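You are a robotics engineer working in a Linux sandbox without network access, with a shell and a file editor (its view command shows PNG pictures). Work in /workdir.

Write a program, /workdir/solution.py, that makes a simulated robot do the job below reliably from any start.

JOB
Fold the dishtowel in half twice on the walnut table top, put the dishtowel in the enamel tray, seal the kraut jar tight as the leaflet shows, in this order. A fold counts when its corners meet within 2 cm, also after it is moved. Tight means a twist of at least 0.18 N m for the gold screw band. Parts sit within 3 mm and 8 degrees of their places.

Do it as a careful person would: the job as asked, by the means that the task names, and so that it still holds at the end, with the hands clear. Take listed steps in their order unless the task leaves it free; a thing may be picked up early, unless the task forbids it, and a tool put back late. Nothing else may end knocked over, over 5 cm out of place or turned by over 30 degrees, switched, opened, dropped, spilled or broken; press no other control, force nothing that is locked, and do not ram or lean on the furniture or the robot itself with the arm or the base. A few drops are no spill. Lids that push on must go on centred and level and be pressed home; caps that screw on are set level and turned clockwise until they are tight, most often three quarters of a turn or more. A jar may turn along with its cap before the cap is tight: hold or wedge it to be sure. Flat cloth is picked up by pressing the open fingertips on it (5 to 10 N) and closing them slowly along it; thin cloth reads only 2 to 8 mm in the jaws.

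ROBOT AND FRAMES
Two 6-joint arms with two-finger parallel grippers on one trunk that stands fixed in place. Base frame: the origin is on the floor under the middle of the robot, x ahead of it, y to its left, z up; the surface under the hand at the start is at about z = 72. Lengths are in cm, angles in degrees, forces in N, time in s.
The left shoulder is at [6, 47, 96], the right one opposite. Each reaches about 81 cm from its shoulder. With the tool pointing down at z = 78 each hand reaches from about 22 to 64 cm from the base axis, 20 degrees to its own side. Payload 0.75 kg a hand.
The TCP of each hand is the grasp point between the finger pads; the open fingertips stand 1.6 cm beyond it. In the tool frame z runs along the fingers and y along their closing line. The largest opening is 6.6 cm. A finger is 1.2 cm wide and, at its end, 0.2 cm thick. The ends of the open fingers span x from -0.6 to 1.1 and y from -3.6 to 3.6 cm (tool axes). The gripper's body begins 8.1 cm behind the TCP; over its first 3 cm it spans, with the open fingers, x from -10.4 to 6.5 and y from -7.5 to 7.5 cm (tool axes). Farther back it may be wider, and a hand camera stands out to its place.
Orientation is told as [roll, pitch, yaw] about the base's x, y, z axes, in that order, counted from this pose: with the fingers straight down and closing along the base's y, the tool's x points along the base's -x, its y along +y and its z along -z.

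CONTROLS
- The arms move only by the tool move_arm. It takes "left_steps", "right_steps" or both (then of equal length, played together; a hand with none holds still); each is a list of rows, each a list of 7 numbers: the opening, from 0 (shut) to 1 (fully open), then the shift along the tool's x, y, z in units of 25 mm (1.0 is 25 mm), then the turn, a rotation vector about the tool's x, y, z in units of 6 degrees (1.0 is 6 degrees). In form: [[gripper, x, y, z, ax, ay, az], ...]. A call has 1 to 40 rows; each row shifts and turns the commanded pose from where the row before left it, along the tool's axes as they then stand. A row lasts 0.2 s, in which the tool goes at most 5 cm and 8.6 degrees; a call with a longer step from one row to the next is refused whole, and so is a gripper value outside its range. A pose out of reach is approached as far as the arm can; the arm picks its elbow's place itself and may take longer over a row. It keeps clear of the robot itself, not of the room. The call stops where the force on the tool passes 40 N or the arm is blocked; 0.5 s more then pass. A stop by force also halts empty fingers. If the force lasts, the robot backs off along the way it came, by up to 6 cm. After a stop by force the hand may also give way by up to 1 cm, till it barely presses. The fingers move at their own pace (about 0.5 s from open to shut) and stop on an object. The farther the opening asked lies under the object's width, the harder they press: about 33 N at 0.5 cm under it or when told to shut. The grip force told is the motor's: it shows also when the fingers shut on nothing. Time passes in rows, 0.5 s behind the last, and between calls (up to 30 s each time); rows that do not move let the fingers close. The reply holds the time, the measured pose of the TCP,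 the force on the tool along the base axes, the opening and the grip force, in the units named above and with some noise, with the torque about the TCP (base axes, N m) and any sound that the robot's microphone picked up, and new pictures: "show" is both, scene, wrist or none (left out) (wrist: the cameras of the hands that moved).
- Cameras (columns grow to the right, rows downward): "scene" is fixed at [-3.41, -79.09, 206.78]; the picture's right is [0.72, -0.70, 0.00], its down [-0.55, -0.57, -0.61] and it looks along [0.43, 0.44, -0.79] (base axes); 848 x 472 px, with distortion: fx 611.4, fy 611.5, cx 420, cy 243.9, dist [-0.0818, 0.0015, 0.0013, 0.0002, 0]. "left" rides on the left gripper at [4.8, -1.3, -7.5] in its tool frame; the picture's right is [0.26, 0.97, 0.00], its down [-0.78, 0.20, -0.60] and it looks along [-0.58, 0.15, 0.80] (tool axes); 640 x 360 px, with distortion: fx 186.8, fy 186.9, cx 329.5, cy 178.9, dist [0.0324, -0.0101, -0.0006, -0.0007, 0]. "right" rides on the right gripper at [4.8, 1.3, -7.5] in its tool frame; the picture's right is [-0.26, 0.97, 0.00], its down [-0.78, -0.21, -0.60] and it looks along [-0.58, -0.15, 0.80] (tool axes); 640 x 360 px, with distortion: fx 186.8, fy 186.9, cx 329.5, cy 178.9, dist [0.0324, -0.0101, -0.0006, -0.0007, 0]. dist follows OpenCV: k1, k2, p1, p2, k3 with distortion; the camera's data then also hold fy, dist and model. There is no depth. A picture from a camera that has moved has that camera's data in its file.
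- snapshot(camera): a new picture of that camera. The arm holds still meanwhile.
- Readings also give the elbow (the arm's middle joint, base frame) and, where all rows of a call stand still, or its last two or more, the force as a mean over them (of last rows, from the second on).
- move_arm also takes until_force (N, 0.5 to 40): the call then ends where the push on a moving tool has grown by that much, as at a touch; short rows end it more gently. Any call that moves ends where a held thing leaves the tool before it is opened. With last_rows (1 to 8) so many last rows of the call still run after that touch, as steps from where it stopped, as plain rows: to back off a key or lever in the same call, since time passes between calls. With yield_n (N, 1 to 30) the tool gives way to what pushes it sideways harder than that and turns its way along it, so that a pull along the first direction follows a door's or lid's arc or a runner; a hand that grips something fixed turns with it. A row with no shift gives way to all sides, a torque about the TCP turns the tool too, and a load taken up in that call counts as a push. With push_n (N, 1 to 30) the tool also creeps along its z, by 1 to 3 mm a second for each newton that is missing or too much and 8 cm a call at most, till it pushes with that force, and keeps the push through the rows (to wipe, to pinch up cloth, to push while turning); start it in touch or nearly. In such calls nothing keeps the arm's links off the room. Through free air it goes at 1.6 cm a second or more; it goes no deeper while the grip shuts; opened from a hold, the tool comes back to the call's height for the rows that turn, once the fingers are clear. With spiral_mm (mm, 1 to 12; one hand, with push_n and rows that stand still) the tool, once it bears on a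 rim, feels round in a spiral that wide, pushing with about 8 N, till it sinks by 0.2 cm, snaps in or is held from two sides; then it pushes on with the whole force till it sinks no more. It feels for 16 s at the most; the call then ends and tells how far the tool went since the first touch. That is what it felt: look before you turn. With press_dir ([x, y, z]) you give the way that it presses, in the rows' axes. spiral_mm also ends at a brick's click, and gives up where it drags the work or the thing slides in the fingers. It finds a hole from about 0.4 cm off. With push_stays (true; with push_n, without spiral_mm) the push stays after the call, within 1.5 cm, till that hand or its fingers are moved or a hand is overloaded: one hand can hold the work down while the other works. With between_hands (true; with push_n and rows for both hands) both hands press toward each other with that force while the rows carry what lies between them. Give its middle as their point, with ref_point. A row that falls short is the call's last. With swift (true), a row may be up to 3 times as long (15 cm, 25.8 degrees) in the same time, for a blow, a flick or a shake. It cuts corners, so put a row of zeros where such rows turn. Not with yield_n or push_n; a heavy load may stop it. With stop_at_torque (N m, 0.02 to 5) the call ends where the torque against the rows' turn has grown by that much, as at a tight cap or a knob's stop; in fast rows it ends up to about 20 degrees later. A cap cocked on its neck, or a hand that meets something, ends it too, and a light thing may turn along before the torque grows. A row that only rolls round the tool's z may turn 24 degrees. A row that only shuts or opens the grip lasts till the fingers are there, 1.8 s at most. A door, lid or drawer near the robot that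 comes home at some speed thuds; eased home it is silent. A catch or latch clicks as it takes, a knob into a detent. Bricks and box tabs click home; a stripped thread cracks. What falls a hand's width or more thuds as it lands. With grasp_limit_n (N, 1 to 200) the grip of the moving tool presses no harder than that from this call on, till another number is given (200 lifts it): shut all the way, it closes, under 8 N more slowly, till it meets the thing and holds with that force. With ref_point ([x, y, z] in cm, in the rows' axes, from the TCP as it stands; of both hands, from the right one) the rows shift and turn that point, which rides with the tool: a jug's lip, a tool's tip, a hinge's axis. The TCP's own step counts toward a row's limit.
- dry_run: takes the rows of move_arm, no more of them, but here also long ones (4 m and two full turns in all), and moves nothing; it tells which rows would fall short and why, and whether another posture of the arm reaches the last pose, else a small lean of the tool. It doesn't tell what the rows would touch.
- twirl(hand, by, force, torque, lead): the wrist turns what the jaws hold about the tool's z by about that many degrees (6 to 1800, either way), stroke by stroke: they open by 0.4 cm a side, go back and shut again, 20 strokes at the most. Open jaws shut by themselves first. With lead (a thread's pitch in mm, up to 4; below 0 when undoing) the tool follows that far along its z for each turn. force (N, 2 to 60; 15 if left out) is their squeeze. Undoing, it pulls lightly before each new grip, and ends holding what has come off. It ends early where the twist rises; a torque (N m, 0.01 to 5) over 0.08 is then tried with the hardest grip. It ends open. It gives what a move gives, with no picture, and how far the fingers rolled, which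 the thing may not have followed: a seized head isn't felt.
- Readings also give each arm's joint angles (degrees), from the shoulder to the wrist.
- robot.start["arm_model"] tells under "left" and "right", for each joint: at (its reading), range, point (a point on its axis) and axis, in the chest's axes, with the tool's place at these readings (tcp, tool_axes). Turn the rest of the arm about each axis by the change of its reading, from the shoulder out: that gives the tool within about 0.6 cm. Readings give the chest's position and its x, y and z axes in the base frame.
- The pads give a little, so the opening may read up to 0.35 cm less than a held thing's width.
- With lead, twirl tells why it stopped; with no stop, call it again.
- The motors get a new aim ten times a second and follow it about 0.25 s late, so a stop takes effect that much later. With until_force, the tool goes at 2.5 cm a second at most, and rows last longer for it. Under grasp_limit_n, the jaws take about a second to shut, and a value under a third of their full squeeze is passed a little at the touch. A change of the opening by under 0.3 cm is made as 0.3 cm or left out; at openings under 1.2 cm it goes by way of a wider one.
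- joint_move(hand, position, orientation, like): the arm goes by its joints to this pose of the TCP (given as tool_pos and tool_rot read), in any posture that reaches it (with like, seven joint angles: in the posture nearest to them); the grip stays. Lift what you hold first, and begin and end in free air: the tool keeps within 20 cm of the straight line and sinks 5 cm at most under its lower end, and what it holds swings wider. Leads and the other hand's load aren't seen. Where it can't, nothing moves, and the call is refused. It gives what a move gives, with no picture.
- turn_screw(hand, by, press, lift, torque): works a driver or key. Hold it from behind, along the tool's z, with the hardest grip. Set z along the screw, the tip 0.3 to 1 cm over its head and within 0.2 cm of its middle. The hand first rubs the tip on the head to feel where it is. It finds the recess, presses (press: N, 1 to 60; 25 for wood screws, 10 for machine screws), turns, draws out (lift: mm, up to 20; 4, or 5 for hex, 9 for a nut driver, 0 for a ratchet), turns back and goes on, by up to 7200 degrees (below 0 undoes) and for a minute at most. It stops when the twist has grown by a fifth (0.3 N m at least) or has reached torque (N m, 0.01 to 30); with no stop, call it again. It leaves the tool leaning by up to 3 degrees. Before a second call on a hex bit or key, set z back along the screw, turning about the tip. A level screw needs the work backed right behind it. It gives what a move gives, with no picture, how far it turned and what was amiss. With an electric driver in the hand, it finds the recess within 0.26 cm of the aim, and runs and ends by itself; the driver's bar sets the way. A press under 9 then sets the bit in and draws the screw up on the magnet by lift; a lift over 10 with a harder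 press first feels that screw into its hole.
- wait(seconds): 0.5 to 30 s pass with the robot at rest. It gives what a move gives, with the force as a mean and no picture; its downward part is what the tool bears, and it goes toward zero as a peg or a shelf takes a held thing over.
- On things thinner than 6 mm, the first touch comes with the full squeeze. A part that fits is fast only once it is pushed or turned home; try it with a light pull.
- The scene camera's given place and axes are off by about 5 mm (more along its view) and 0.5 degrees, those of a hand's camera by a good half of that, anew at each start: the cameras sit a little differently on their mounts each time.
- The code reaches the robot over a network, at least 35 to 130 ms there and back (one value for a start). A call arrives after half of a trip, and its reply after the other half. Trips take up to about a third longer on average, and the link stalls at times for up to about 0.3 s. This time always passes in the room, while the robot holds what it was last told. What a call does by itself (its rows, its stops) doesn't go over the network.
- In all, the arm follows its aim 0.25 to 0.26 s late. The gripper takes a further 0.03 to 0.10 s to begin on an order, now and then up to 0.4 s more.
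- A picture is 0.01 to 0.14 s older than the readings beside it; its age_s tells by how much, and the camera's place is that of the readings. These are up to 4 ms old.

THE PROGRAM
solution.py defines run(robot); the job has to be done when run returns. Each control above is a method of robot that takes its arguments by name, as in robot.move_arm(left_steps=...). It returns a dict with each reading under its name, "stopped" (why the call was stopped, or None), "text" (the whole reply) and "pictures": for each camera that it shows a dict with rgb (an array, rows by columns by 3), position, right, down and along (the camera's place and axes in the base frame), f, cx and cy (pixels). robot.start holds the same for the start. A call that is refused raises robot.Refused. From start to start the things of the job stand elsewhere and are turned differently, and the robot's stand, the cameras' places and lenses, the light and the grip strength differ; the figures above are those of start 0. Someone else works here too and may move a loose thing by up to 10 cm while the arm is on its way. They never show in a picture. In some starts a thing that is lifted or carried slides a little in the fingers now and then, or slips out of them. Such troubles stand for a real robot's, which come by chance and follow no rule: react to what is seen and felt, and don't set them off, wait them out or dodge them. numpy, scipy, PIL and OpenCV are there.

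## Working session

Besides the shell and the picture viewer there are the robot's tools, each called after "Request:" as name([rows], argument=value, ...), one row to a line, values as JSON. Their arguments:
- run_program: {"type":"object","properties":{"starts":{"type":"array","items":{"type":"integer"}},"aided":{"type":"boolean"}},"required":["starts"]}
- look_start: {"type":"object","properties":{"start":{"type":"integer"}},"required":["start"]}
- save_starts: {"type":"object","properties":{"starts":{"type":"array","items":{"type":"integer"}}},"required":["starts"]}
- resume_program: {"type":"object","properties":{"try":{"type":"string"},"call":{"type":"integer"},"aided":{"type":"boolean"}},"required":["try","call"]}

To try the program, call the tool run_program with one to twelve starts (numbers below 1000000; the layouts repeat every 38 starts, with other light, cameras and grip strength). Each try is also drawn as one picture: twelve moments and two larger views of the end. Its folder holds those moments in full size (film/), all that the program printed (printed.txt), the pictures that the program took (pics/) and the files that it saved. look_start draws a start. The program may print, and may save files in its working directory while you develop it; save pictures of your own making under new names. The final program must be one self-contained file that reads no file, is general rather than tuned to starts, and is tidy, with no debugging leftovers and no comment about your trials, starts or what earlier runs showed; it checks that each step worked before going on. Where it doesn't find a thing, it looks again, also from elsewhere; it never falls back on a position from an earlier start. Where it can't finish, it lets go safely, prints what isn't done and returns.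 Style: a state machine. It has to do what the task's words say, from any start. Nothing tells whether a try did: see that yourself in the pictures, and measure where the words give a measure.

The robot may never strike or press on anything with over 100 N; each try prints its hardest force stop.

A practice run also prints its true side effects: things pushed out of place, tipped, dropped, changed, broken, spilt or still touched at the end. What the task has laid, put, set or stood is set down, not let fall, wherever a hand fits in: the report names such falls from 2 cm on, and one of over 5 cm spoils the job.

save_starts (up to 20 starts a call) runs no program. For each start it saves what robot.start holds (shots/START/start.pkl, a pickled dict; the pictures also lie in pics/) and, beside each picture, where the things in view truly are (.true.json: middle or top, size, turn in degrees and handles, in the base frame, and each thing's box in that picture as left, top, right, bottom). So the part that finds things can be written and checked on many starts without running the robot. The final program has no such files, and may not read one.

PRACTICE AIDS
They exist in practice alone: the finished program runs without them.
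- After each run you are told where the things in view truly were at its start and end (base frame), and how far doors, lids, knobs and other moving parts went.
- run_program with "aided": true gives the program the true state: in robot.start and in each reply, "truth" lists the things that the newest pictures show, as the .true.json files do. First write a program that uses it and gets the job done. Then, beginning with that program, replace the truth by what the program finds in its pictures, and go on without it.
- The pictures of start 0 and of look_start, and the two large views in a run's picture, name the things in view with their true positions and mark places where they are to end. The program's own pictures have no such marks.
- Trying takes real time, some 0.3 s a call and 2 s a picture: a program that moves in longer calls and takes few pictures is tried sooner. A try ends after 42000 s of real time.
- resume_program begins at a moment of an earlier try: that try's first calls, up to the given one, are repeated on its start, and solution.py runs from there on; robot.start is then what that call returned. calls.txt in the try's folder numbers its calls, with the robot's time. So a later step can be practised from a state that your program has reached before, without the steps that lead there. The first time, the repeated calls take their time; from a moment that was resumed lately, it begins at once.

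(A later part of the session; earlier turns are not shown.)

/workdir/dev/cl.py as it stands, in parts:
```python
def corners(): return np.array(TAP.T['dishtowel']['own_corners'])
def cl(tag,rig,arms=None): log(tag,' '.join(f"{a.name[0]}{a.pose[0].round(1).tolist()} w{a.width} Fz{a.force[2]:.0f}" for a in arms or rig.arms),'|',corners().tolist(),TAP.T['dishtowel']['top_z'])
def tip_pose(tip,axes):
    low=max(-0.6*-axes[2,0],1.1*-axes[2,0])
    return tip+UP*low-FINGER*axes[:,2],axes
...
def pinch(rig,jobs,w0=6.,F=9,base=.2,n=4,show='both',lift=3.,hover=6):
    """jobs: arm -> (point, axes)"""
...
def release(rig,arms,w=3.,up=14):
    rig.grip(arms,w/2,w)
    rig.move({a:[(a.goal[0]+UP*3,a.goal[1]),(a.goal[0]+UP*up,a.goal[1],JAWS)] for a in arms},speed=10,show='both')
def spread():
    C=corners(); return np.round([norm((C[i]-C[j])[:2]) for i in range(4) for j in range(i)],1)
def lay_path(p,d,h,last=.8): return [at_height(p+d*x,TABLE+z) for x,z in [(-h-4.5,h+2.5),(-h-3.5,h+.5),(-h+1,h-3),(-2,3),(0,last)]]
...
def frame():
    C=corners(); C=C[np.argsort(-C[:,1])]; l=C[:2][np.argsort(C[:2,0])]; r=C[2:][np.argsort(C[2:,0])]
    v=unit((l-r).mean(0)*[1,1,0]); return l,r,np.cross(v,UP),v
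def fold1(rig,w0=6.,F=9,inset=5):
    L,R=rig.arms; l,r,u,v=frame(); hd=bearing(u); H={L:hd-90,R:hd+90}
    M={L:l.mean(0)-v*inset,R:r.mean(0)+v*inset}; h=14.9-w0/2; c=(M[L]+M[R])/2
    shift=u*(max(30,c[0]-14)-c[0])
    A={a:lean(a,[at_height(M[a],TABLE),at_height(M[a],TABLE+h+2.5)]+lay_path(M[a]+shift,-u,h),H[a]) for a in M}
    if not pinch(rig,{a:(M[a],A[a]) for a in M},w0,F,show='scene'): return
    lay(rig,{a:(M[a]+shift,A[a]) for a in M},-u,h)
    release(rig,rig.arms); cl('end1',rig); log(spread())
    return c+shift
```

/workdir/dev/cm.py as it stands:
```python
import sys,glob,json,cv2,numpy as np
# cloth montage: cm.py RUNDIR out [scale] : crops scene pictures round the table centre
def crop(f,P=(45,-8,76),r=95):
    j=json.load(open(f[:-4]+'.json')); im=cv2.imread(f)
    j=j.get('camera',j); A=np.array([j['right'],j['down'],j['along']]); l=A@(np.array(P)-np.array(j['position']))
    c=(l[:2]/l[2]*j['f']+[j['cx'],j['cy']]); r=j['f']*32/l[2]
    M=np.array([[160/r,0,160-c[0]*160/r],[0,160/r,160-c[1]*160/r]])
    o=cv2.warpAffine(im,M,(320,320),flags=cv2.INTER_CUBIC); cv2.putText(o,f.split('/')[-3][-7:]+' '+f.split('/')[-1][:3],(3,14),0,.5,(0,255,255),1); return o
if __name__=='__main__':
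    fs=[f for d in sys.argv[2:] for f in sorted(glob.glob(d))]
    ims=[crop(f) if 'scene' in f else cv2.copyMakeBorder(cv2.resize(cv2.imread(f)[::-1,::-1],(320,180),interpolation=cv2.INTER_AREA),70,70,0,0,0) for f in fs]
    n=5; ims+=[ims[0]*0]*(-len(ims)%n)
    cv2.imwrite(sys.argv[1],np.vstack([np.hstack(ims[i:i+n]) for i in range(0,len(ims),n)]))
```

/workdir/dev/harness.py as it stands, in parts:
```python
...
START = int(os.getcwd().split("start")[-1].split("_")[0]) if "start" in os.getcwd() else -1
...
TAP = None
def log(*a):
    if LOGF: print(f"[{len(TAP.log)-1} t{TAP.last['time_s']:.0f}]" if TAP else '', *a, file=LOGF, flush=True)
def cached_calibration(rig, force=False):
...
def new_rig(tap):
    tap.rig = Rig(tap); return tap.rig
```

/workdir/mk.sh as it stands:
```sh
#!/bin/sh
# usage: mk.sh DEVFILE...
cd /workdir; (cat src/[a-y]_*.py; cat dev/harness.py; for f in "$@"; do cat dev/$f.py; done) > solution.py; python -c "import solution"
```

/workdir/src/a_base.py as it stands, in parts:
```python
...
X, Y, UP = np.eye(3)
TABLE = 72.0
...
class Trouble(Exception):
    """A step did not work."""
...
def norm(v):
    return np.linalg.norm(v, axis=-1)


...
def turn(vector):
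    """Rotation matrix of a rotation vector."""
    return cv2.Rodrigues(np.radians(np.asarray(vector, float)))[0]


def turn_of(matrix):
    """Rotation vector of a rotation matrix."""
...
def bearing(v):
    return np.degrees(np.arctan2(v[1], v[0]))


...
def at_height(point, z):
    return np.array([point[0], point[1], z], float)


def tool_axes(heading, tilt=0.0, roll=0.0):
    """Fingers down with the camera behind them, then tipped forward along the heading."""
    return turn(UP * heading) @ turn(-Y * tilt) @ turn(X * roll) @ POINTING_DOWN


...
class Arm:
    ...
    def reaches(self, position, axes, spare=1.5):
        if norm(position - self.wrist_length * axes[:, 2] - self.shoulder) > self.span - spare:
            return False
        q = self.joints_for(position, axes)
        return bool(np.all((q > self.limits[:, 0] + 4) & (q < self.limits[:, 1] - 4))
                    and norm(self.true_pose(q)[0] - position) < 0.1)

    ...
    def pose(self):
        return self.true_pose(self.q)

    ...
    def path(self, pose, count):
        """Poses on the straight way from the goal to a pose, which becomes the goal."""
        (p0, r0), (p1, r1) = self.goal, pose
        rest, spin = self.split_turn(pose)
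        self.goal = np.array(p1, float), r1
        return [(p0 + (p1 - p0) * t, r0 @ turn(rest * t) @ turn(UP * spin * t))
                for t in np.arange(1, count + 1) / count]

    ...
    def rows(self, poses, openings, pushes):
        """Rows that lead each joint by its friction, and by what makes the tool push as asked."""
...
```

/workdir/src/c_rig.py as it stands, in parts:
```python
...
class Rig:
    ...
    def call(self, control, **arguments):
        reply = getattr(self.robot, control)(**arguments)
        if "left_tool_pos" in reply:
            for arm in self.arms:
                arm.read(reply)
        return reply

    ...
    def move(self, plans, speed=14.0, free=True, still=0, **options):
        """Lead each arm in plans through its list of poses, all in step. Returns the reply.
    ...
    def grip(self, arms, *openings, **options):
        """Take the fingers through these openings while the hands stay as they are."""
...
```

```bash
cd /workdir && for s in 3 14 4 5 6 8 10 13; do echo == $s; cut -c1-200 runs/015_start$s/log.txt | grep -v -e press -e laid -e end | sed -e 's/, /,/g' | awk '/\[[0-9]+ t/{print}' | tail -n +6; done; python dev/cm.py v/a.png 'runs/015_start4/pics/0[123]*_scene.png' 'runs/015_start4/pics/0[23]*_right.png'
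```

```text
== 3
[13 t30] lean right 40
[20 t46] lift r[36.2,-0.1,77.3] w0.98 Fz-9 | [[43.2,18.7,72.1],[43.8,-17.9,72.1],[44.3,-18.3,72.3],[43.7,16.8,72.2]] 77.3
[22 t50] high r[35.9,7.4,93.2] w0.98 Fz-4 | [[37.8,8.0,72.1],[33.8,-0.6,72.1],[43.7,7.2,73.0],[40.5,10.6,73.5]] 93.1
[26 t58] [11.5 11.7 10.5  9.8  9.3  1.9]
== 14
[13 t29] lean right 35
[20 t43] lift r[36.8,-0.9,77.2] w0.32 Fz-10 | [[42.3,17.5,72.1],[44.1,-17.9,72.1],[44.8,-18.9,72.2],[43.8,14.8,72.2]] 78.3
[22 t47] high r[37.0,6.2,93.4] w0.32 Fz-4 | [[38.7,5.6,72.1],[41.9,5.6,72.8],[43.8,3.1,73.0],[40.2,8.0,73.9]] 94.5
[26 t61] [3.  4.9 2.9 2.8 0.4 2.7]
== 4
[13 t30] lean right 40
[19 t49] lift r[31.4,0.1,76.2] w0.32 Fz-9 | [[40.6,19.8,72.1],[41.9,-18.0,72.1],[42.2,-19.3,72.2],[41.6,18.2,72.2]] 76.5
[26 t61] lift r[35.8,0.2,77.3] w0.8 Fz-9 | [[40.6,17.5,72.1],[42.3,-15.8,72.1],[42.7,-16.7,72.2],[40.9,15.2,72.3]] 78.8
[28 t66] high r[35.8,7.5,93.2] w0.8 Fz-2 | [[41.1,8.7,72.8],[41.3,8.4,73.7],[43.1,9.1,74.5],[40.9,8.9,74.9]] 94.7
[32 t74] [1.2 3.8 3.1 1.8 0.6 2.8]
== 5
[12 t28] lean right 30
[19 t42] lift r[30.3,-0.6,76.3] w0.32 Fz-9 | [[34.6,19.6,72.1],[41.1,-18.6,72.1],[41.7,-19.5,72.3],[35.2,17.9,72.3]] 76.6
[26 t53] lift r[34.8,-0.3,77.2] w0.28 Fz-9 | [[35.8,18.5,72.1],[41.5,-17.6,72.1],[42.2,-18.1,72.3],[37.2,16.0,72.3]] 78.3
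[28 t58] high r[34.5,7.1,92.8] w0.28 Fz3 | [[39.1,6.6,72.1],[40.9,7.1,72.5],[42.5,6.3,72.7],[40.0,8.6,74.7]] 94.0
[32 t66] [2.3 3.7 1.5 3.  0.9 1.7]
== 6
[13 t34] lean right 10
[20 t49] lift r[33.1,-6.0,76.4] w0.0 Fz-6 | [[43.4,15.1,72.1],[45.6,-24.8,72.1],[46.0,-26.3,72.1],[45.2,13.5,72.1]] 74.1
== 8
[12 t24] [40.1 41.3  1.3  1.5 38.7 39.9]
[12 t24] lean right 0
[19 t43] lift r[35.7,-10.7,75.9] w0.32 Fz-8 | [[42.8,9.3,72.1],[45.2,-29.0,72.1],[45.3,-30.3,72.2],[43.1,7.8,72.3]] 76.0
[24 t64] lift r[40.2,-10.5,76.6] w0.34 Fz-9 | [[43.1,8.7,72.1],[45.1,-29.1,72.1],[45.0,-30.2,72.3],[44.1,7.3,72.3]] 77.2
[26 t69] high r[40.2,-3.3,92.9] w0.34 Fz2 | [[44.3,-2.7,72.1],[42.2,-5.8,72.1],[42.1,-6.7,72.1],[44.9,-2.3,72.1]] 93.5
[30 t77] [5.7 7.2 1.7 3.3 7.4 9. ]
== 10
[13 t29] lean right 0
[19 t41] lift r[32.4,-9.8,75.8] w0.93 Fz-8 | [[41.4,9.9,72.1],[42.0,-27.8,72.1],[42.9,-28.9,72.2],[42.1,9.0,72.2]] 76.2
[24 t48] lift r[36.9,-9.7,76.4] w0.85 Fz-8 | [[41.3,9.8,72.1],[41.9,-27.7,72.1],[43.5,-28.0,72.1],[42.2,8.2,72.2]] 76.7
[26 t53] high r[36.8,-2.3,92.9] w0.81 Fz-5 | [[36.2,1.0,72.1],[37.5,-11.8,72.1],[42.7,-1.5,72.6],[38.1,2.4,73.4]] 93.3
[30 t70] [14.7 13.2  8.5 12.2  7.7  1.2]
== 13
[12 t29] lean right 5
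[18 t42] lift r[30.3,-4.9,76.0] w0.0 Fz-7 | [[41.7,15.4,73.2],[41.8,-23.9,72.1],[42.4,-25.1,72.3],[42.2,14.6,72.8]] 73.8
```

View /workdir/v/a.png

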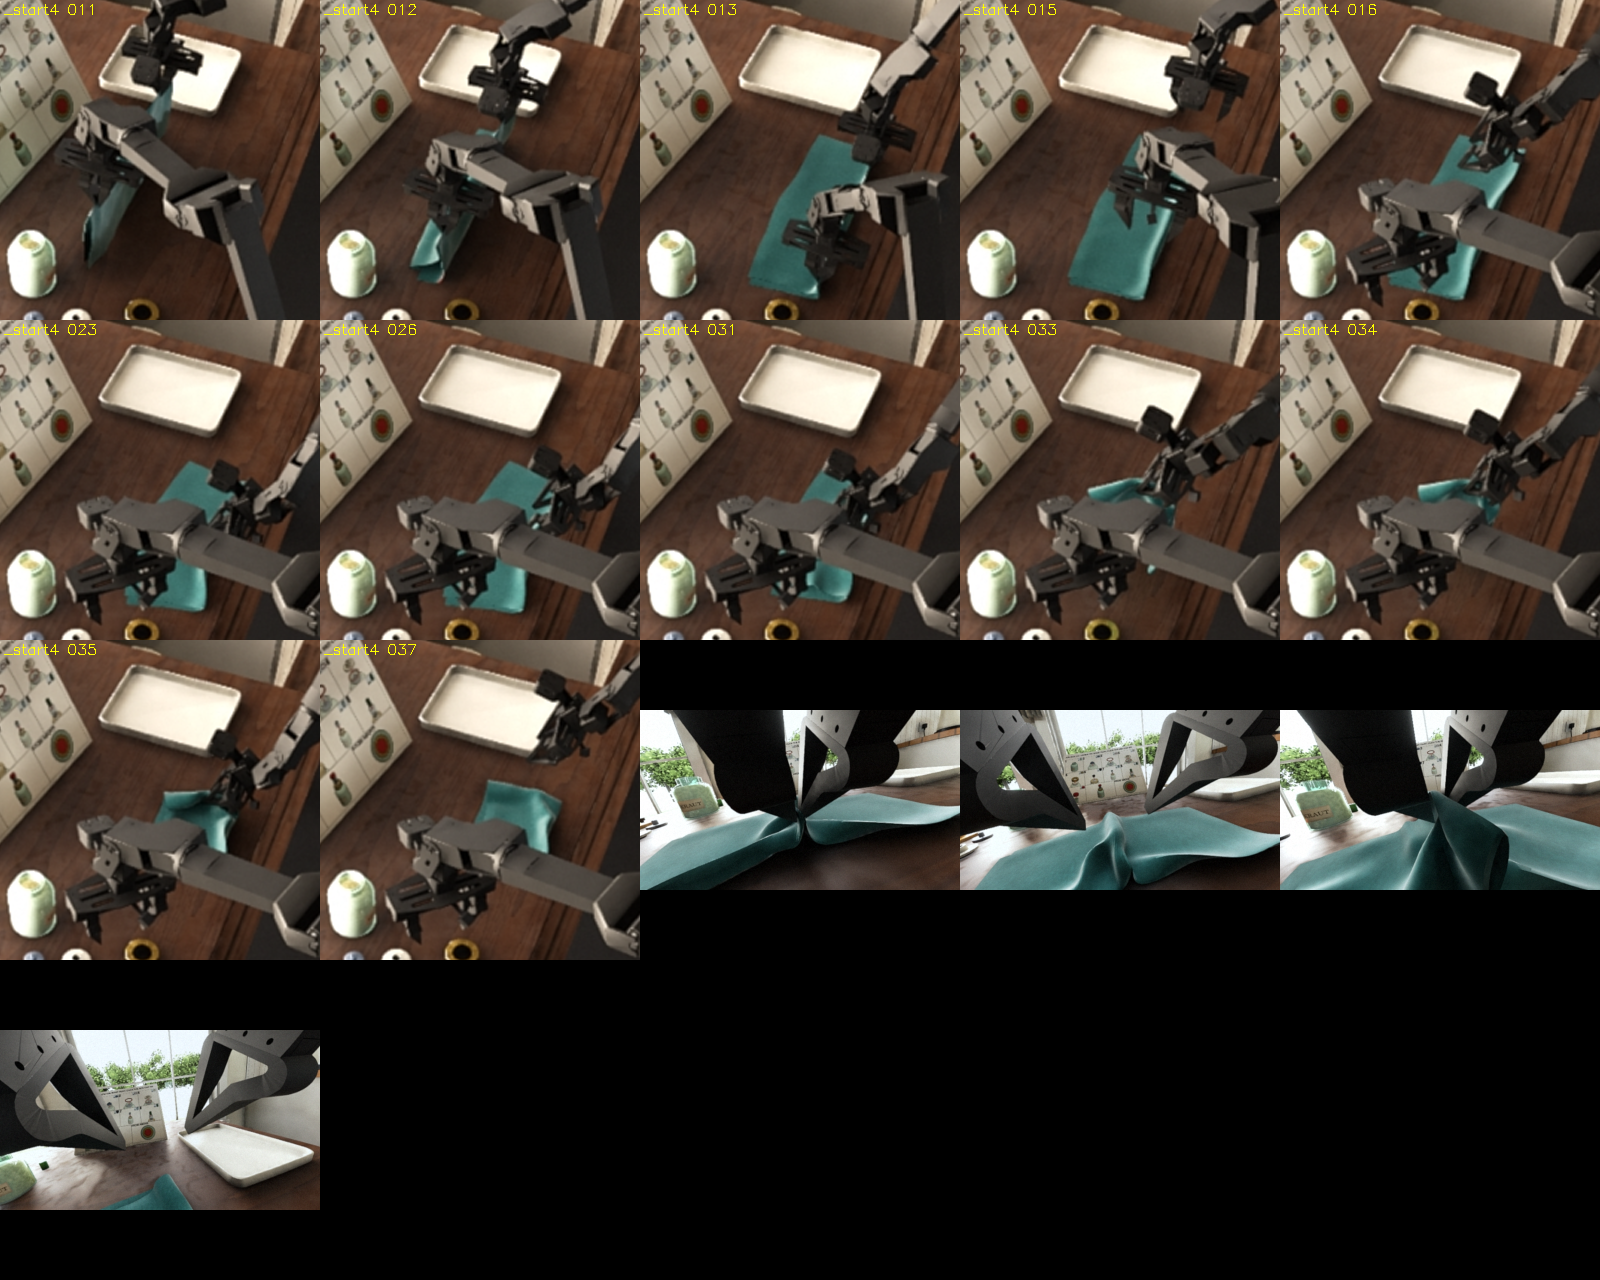

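```bash
cd /workdir
cat > dev/x5.py <<'E'
def dry(rig,plans,n=1):
    """plans: arm -> list of poses; returns first problem text"""
    steps={}
    for a,poses in plans.items():
        p,R=a.command; rows=[]
        for P,Q in poses:
            rows.append([.5,*(R.T@(P-p)/2.5).tolist(),*(turn_of(R.T@Q)/6).tolist()]); p,R=P,Q
        steps[a.name+'_steps']=rows
    r=rig.call('dry_run',**steps); return r['text']
def experiment(tap):
    rig=new_rig(tap); L,R=rig.arms
    rig.move({L:[(np.array([38,25,92.]),tool_axes(0))],R:[(np.array([38,-25,92.]),tool_axes(0))]},still=1)
    for y in(0,-15,-30,-45):
        for h,t in((0,0),(0,25),(0,45),(90,0),(90,25),(170,0)):
            A=tool_axes(h,t); log('body',y,h,t,dry(rig,{R:[(np.array([34,y,84.]),A)]+[(np.array([x,y,73.8]),A) for x in range(34,10,-1)]})[:260].replace('\n',' '))
    for tn,tf,hf in((0,0,0),(20,0,0),(30,0,0),(40,0,0),(50,0,0),(50,10,0),(40,-10,0),(40,0,-170)):
        An,Af=tool_axes(0,tn),tool_axes(hf,tf)
        l=[(np.array([29,20,80.]),An),(np.array([29,-6,80.]),An)]; r=[(np.array([47,-22,84.]),Af),(np.array([47,-9,80.]),Af)]
        for d in range(18,4,-1): l.append((np.array([29,-6-(d<18)*0,74.]),An)); r.append((np.array([29+d,-6 if d<16 else -9,74.]),Af))
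        log('pair',tn,tf,hf,dry(rig,{L:l,R:r})[:500].replace('\n',' '))
    for t in(0,10,20,30,40):
        l=[];r=[]
        for d in range(24,2,-1): l.append((np.array([36,d/2,76.]),tool_axes(-90,t))); r.append((np.array([36,-d/2,76.]),tool_axes(90,t)))
        log('side',t,dry(rig,{L:l,R:r})[:500].replace('\n',' '))
E
./mk.sh cl x5
```

```text
(no output)
```

Request:
run_program(starts=[3], aided=true)

```text
start 3: the program ran to its end; ended at 5 s after 38 calls; force stops 0; side effects: none; picture: runs/016_start3/film.png
truly, at the start (base frame, cm): dishtowel middle [45.9, -0.1, 72.1], its own corners [[30.7, 20.8, 72.1], [30.7, -19.4, 72.1], [60.5, -20.4, 72.1], [60.4, 19.9, 72.1]], 100% lying open; walnut table top top [59.0, 2.0, 72.0], turned -90.0 degrees; enamel tray top [50.7, -34.0, 72.4], turned -96.0 degrees; kraut jar middle [51.0, 30.5, 77.7], turned 166.0 degrees; stoneware pickle weight middle [61.9, 26.5, 73.0], turned 3.0 degrees; orange jar gasket middle [57.7, 45.5, 74.4], turned -96.0 degrees; white airlock lid middle [37.8, 30.6, 73.0], turned 128.0 degrees; black rubber bung middle [65.6, 43.7, 72.9], turned 84.0 degrees; clear airlock chamber middle [51.9, 51.9, 74.5], turned 129.0 degrees; green airlock bell middle [69.7, 31.0, 73.5], turned -70.0 degrees; gold screw band middle [33.9, 46.8, 72.9], turned -153.0 degrees; red airlock cap middle [29.0, 31.0, 72.8], turned -39.0 degrees; airlock parts board middle [51.7, 46.2, 73.5], turned -96.0 degrees; enamel tray middle [50.7, -34.0, 73.2], turned -96.0 degrees
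truly, at the end (base frame, cm): dishtowel middle [45.9, -0.1, 72.1], its own corners [[30.7, 20.8, 72.1], [30.7, -19.4, 72.1], [60.5, -20.4, 72.1], [60.4, 19.9, 72.1]], 100% lying open; walnut table top top [59.0, 2.0, 72.0], turned -90.0 degrees; enamel tray top [50.7, -34.0, 72.4], turned -96.0 degrees; kraut jar middle [51.0, 30.5, 77.7], turned 166.0 degrees; stoneware pickle weight middle [61.9, 26.5, 73.0], turned 3.0 degrees; orange jar gasket middle [57.7, 45.5, 74.4], turned -96.0 degrees; white airlock lid middle [37.8, 30.6, 73.0], turned 128.0 degrees; black rubber bung middle [65.6, 43.7, 72.9], turned 84.0 degrees; clear airlock chamber middle [51.9, 51.9, 74.5], turned 129.0 degrees; green airlock bell middle [69.7, 31.0, 73.5], turned -70.0 degrees; gold screw band middle [33.9, 46.8, 72.9], turned -153.0 degrees; red airlock cap middle [29.0, 31.0, 72.8], turned -39.0 degrees; enamel tray middle [50.7, -34.0, 73.2], turned -96.0 degrees; airlock parts board middle [51.7, 46.2, 73.5], turned -96.0 degrees
```

```bash
cd /workdir && cut -c1-330 runs/016_start3/log.txt
```

```text
[2 t3] body 0 0 0 right hand would fall short: row 13, 14, 15, 16, 17, 18, 19, 20, 21, 22, 23, 24, 25 (row 13: the arm would meet the robot's body; short by 1.1 cm and 0.0 degrees; no clear posture reaches the last pose from here)
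[3 t3] body 0 0 25 right hand would fall short: row 10, 11, 12, 13, 14, 15, 16, 17, 18, 19, 20, 21, 22, 23, 24, 25 (row 10: the arm would meet the robot's body; short by 1.0 cm and 0.0 degrees; no clear posture reaches the last pose from here)
[4 t3] body 0 0 45 right hand would fall short: row 5, 6, 7, 8, 9, 10, 11, 12, 13, 14, 15, 16, 17, 18, 19, 20, 21, 22, 23, 24, 25 (row 5: the arm would meet the robot's body; short by 0.5 cm and 0.0 degrees; no clear posture reaches the last pose from here)
[5 t3] body 0 90 0 right hand would fall short: row 12, 13, 14, 15, 16, 17, 18, 19, 20, 21, 22, 23, 24, 25 (row 12: the arm would meet the robot's body; short by 1.1 cm and 0.0 degrees; no clear posture reaches the last pose from here)
[6 t3] body 0 90 25 right hand would fall short: row 12, 13, 14, 15, 16, 17, 18, 19, 20, 21, 22, 23, 24, 25 (row 12: the arm would meet the robot's body; short by 1.1 cm and 0.0 degrees; no clear posture reaches the last pose from here)
[7 t3] body 0 170 0 right hand would fall short: row 15, 16, 17, 18, 19, 20, 21, 22, 23, 24, 25 (row 15: the arm would meet the robot's body; short by 0.4 cm and 0.0 degrees; no clear posture reaches the last pose from here)
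[8 t3] body -15 0 0 right hand would fall short: row 13, 14, 15, 16, 17, 18, 19, 20, 21, 22, 23, 24, 25 (row 13: the arm would meet the robot's body; short by 1.2 cm and 0.0 degrees; no clear posture reaches the last pose from here)
[9 t3] body -15 0 25 right hand would fall short: row 10, 11, 12, 13, 14, 15, 16, 17, 18, 19, 20, 21, 22, 23, 24, 25 (row 10: the arm would meet the robot's body; short by 0.8 cm and 0.0 degrees; no clear posture reaches the last pose from here)
[10 t3] body -15 0 45 right hand would fall short: row 5, 6, 7, 8, 9, 10, 11, 12, 13, 14, 15, 16, 17, 18, 19, 20, 21, 22, 23, 24, 25 (row 5: the arm would meet the robot's body; short by 0.9 cm and 0.0 degrees; no clear posture reaches the last pose from here)
[11 t3] body -15 90 0 right hand would fall short: row 12, 13, 14, 15, 16, 17, 18, 19, 20, 21, 22, 23, 24, 25 (row 12: the arm would meet the robot's body; short by 1.1 cm and 0.0 degrees; no clear posture reaches the last pose from here)
[12 t3] body -15 90 25 right hand would fall short: row 12, 13, 14, 15, 16, 17, 18, 19, 20, 21, 22, 23, 24, 25 (row 12: the arm would meet the robot's body; short by 1.1 cm and 0.0 degrees; no clear posture reaches the last pose from here)
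[13 t3] body -15 170 0 right hand would fall short: row 15, 16, 17, 18, 19, 20, 21, 22, 23, 24, 25 (row 15: the arm would meet the robot's body; short by 0.5 cm and 0.0 degrees; no clear posture reaches the last pose from here)
[14 t3] body -30 0 0 right hand would fall short: row 13, 14, 15, 16, 17, 18, 19, 20, 21, 22, 23, 24, 25 (row 13: the arm would meet the robot's body; short by 1.2 cm and 0.0 degrees; no clear posture reaches the last pose from here)
[15 t3] body -30 0 25 right hand would fall short: row 10, 11, 12, 13, 14, 15, 16, 17, 18, 19, 20, 21, 22, 23, 24, 25 (row 10: the arm would meet the robot's body; short by 0.8 cm and 0.0 degrees; no clear posture reaches the last pose from here)
[16 t3] body -30 0 45 right hand would fall short: row 2, 3, 4, 5, 6, 7, 8, 9, 10, 11, 12, 13, 14, 15, 16, 17, 18, 19, 20, 21, 22, 23, 24, 25 (row 2: joint 6 at its end (1 is at the shoulder); short by 1.1 cm and 0.0 degrees; no clear posture reaches the last pose from here)
[17 t3] body -30 90 0 right hand would fall short: row 12, 13, 14, 15, 16, 17, 18, 19, 20, 21, 22, 23, 24, 25 (row 12: the arm would meet the robot's body; short by 1.1 cm and 0.0 degrees; no clear posture reaches the last pose from here)
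[18 t3] body -30 90 25 right hand would fall short: row 12, 13, 14, 15, 16, 17, 18, 19, 20, 21, 22, 23, 24, 25 (row 12: the arm would meet the robot's body; short by 1.1 cm and 0.0 degrees; no clear posture reaches the last pose from here)
[19 t3] body -30 170 0 right hand would fall short: row 15, 16, 17, 18, 19, 20, 21, 22, 23, 24, 25 (row 15: the arm would meet the robot's body; short by 0.5 cm and 0.0 degrees; no clear posture reaches the last pose from here)
[20 t3] body -45 0 0 right hand would fall short: row 13, 14, 15, 16, 17, 18, 19, 20, 21, 22, 23, 24, 25 (row 13: the arm would meet the robot's body; short by 1.1 cm and 0.0 degrees; no clear posture reaches the last pose from here)
[21 t3] body -45 0 25 right hand would fall short: row 2, 3, 4, 5, 6, 7, 8, 9, 10, 11, 12, 13, 14, 15, 16, 17, 18, 19, 20, 21, 22, 23, 24, 25 (row 2: the arm can't take that pose from this posture; short by 7.4 cm and 0.0 degrees; no clear posture reaches the last pose from here)
[22 t3] body -45 0 45 right hand would fall short: row 1, 2, 3, 4, 5, 6, 7, 8, 9, 10, 11, 12, 13, 14, 15, 16, 17, 18, 19, 20, 21, 22, 23, 24, 25 (row 1: the arm can't take that pose from this posture; short by 4.3 cm and 8.0 degrees; no clear posture reaches the last pose from here
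[23 t3] body -45 90 0 right hand would fall short: row 12, 13, 14, 15, 16, 17, 18, 19, 20, 21, 22, 23, 24, 25 (row 12: the arm would meet the robot's body; short by 1.1 cm and 0.0 degrees; no clear posture reaches the last pose from here)
[24 t3] body -45 90 25 right hand would fall short: row 12, 13, 14, 15, 16, 17, 18, 19, 20, 21, 22, 23, 24, 25 (row 12: the arm would meet the robot's body; short by 1.1 cm and 0.0 degrees; no clear posture reaches the last pose from here)
[25 t3] body -45 170 0 right hand would fall short: row 9, 10, 11, 12, 13, 14, 15, 16, 17, 18, 19, 20, 21, 22, 23, 24, 25 (row 9: the arm would meet the robot's body; short by 1.2 cm and 0.0 degrees; no clear posture reaches the last pose from here)
[26 t3] pair 0 0 0 right hand would fall short: row 11, 12, 13, 14, 15, 16 (row 11: the arm would meet the other arm; short by 0.8 cm and 0.0 degrees; another posture of the arm reaches the last pose)
[27 t3] pair 20 0 0 right hand would fall short: row 13, 14, 15, 16 (row 13: the arm would meet the other arm; short by 1.3 cm and 0.0 degrees; another posture of the arm reaches the last pose)
[28 t3] pair 30 0 0 right hand would fall short: row 15, 16 (row 15: the arm would meet the other arm; short by 1.0 cm and 0.0 degrees; another posture of the arm reaches the last pose)
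[29 t3] pair 40 0 0 left hand would fall short: row 3, 4, 5, 6, 7, 8, 9, 10, 11, 12, 13, 14, 15, 16 (row 3: the arm would meet the robot's body; short by 0.5 cm and 0.0 degrees; another posture of the arm reaches the last pose)
[30 t3] pair 50 0 0 left hand would fall short: row 3, 4, 5, 6, 7, 8, 9, 10, 11, 12, 13, 14, 15, 16 (row 3: the arm would meet the robot's body; short by 2.9 cm and 0.0 degrees; no clear posture reaches the last pose from here; it does with the tool turned by [-7.0, 11.0, -8.0] degrees about the base axes)
[31 t3] pair 50 10 0 left hand would fall short: row 3, 4, 5, 6, 7, 8, 9, 10, 11, 12, 13, 14, 15, 16 (row 3: the arm would meet the robot's body; short by 2.9 cm and 0.0 degrees; no clear posture reaches the last pose from here; it does with the tool turned by [-7.0, 11.0, -8.0] degrees about the base axes) right hand would fall
[32 t3] pair 40 -10 0 left hand would fall short: row 3, 4, 5, 6, 7, 8, 9, 10, 11, 12, 13, 14, 15, 16 (row 3: the arm would meet the robot's body; short by 0.5 cm and 0.0 degrees; another posture of the arm reaches the last pose)
[33 t3] pair 40 0 -170 left hand would fall short: row 3, 4, 5, 6, 7, 8, 9, 10, 11, 12, 13, 14, 15, 16 (row 3: the arm would meet the robot's body; short by 0.5 cm and 0.0 degrees; another posture of the arm reaches the last pose) right hand would fall short: row 1, 2, 3, 4, 5, 6, 7, 8, 9, 10, 11, 12, 13, 14, 15, 16 (row 1: join
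[34 t3] side 0 left hand would fall short: row 11 (row 11: the arm would meet the other arm; short by 0.5 cm and 0.0 degrees; another posture of the arm reaches the last pose)
[35 t3] side 10 every row is in reach
[36 t3] side 20 every row is in reach
[37 t3] side 30 every row is in reach
[38 t3] side 40 every row is in reach
```

```bash
cd /workdir
cat > dev/x6.py <<'E'
import itertools
def body_clear(pose):
    pts=np.array([[6.5,1.5,-6],[6.5,-1.5,-6],[6.5,1.5,-9],[6.5,-1.5,-9]]+[[x,y,z] for x in(-2.6,2.6) for y in(-7.5,7.5) for z in(-8.1,-11)]+[[3,0,-20],[-3,0,-20]])@pose[1].T+pose[0]
    return np.all((pts[:,0]>18.5)|(pts[:,2]>85))
def carry_plan(grips,centre,h,turns,want):
    """grips: arm -> (tip offset from ridge centre, axes); ridge along x at first"""
    opts=[]
    for dphi,sg,ex,ey,roll in itertools.product(turns,(1,-1),np.arange(28,52,2.),np.arange(-24,16,2.),(0,15,30)):
        Rz=turn(UP*dphi); d=Rz@Y*sg; end=np.array([ex,ey,0]); r=Rz@X
        box=np.array([end+d*a+r*b for a in(2,-h-4) for b in(-7.5,7.5)])
        if box[:,0].min()<want[0]-19 or box[:,1].min()<want[1]-20 or box[:,1].max()>want[1]+19: continue
        opts.append((abs(abs(dphi)-90)/30+roll/15+norm((box.mean(0)-want+[6,6,0])[:2])/10+(d[0]>0),dphi,d,end,roll))
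    for cost,dphi,d,end,roll in sorted(opts,key=lambda o:o[0]):
        Rz=turn(UP*dphi); r=Rz@X; r=r*np.sign(r[1]); path=lay_path(end,d,h,1.2)
        rolls=np.array([1,1,.8,.2,0] if d[0]<0 else [0,0,.2,.9,1])*roll
        plan={a:[tip_pose(p+Rz@o,turn(-r*t)@Rz@A) for p,t in zip(path,rolls)] for a,(o,A) in grips.items()}
        if all(body_clear(w) and a.reaches(*w) for a in plan for w in (plan[a][0],plan[a][-1],plan[a][2])):
            log('carry',dphi,d,end,roll); return plan,dphi,d,end,path[0]
    raise Trouble('no carry plan')
def fold2(rig,kind,F=13,w0=6.3):
    L,R=rig.arms; l,r,u,v=frame(); c=(l+r).mean(0)/2; crease=c-u*14.3; hd=bearing(u)
    far,near=(L,R) if c[1]>-2 else (R,L); side=1 if far is L else -1
    P={near:crease+u*2.6,far:crease+u*12.6}; A={near:tool_axes(hd,25),far:tool_axes(hd,0)}
    log('fold2',kind,far.name,P[near],P[far],[a.reaches(*tip_pose(P[a],A[a])) for a in P])
    at=lambda a,z,w=None,y=0:(*tip_pose(at_height(P[a]+v*y,TABLE+z),A[a]),w)
    rig.move({a:[at(a,12,w0,14 if a is L else -14),at(a,9,w0)] for a in P},show='both')
    dz=0
    if kind=='Q':
        if not pinch(rig,{near:(P[near],A[near])},w0,F,base=.4,lift=3.5): return
    elif not pinch(rig,{a:(P[a],A[a]) for a in P},w0,F,base=.4,lift=3.5): return
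    if kind=='G':
        rig.grip([far],2,4,w0); rig.move({far:[at(far,4.5)]},show='both')
    if kind in 'GQ':
        rig.move({far:[at(far,.5)]},speed=5,free=False,show='both'); rig.grip([far],4,2,0,0,show='both'); dz=2.; cl('regrip',rig)
    h=20.1-w0/2; mid=(P[near]+P[far])/2
    grips={a:(P[a]-mid+UP*(dz/2 if a is near else -dz/2),A[a]) for a in P}
    plan,dphi,d,end,top=carry_plan(grips,mid,h,[side*t for t in(90,75,60,45)],np.array(TAP.T0))
    if dz: plan[far][-1]=(plan[far][-1][0]+UP*.8,plan[far][-1][1]); plan[near][-1]=(plan[near][-1][0]-UP*.5,plan[near][-1][1])
    up=at_height(mid,TABLE+h+2.5)
    rig.move({a:[tip_pose(up-UP*5+o,B)] for a,(o,B) in grips.items()},speed=10,show='scene'); cl('up',rig)
    rig.move({a:[tip_pose(up+(top-up)*t*t+turn(UP*dphi*t)@o,turn(UP*dphi*t)@B) for t in(.1,.25,.4,.55,.7)]+plan[a][:1] for a,(o,B) in grips.items()},speed=10,still=3,show='both'); cl('high',rig)
    rig.move({a:plan[a][1:3] for a in P},speed=8,show='scene')
    rig.move({a:plan[a][3:] for a in P},speed=8,show='scene'); cl('laid',rig)
    release(rig,rig.arms,w=3.5); cl('end2',rig); log(spread())
    return d,end
def experiment(tap):
    rig=new_rig(tap); cached_calibration(rig); L,R=rig.arms; rig.call('snapshot',camera='scene'); tap.T0=corners().mean(0)
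    kind={3:'S',8:'S',13:'S',4:'G',6:'G',10:'G',5:'Q',14:'Q'}[START]
    if fold1(rig) is None: return
    fold2(rig,kind)
    rig.move({L:[(np.array([30,40,100.]),tool_axes(-45))],R:[(np.array([30,-30,97.]),tool_axes(45,10))]},show='both')
E
sed -i 's/shift=u\*(max(30,c\[0\]-14)-c\[0\])/shift=u*(max(28.5,c[0]-16.5)-c[0])/' dev/cl.py
./mk.sh cl x6
```

```text
(no output)
```

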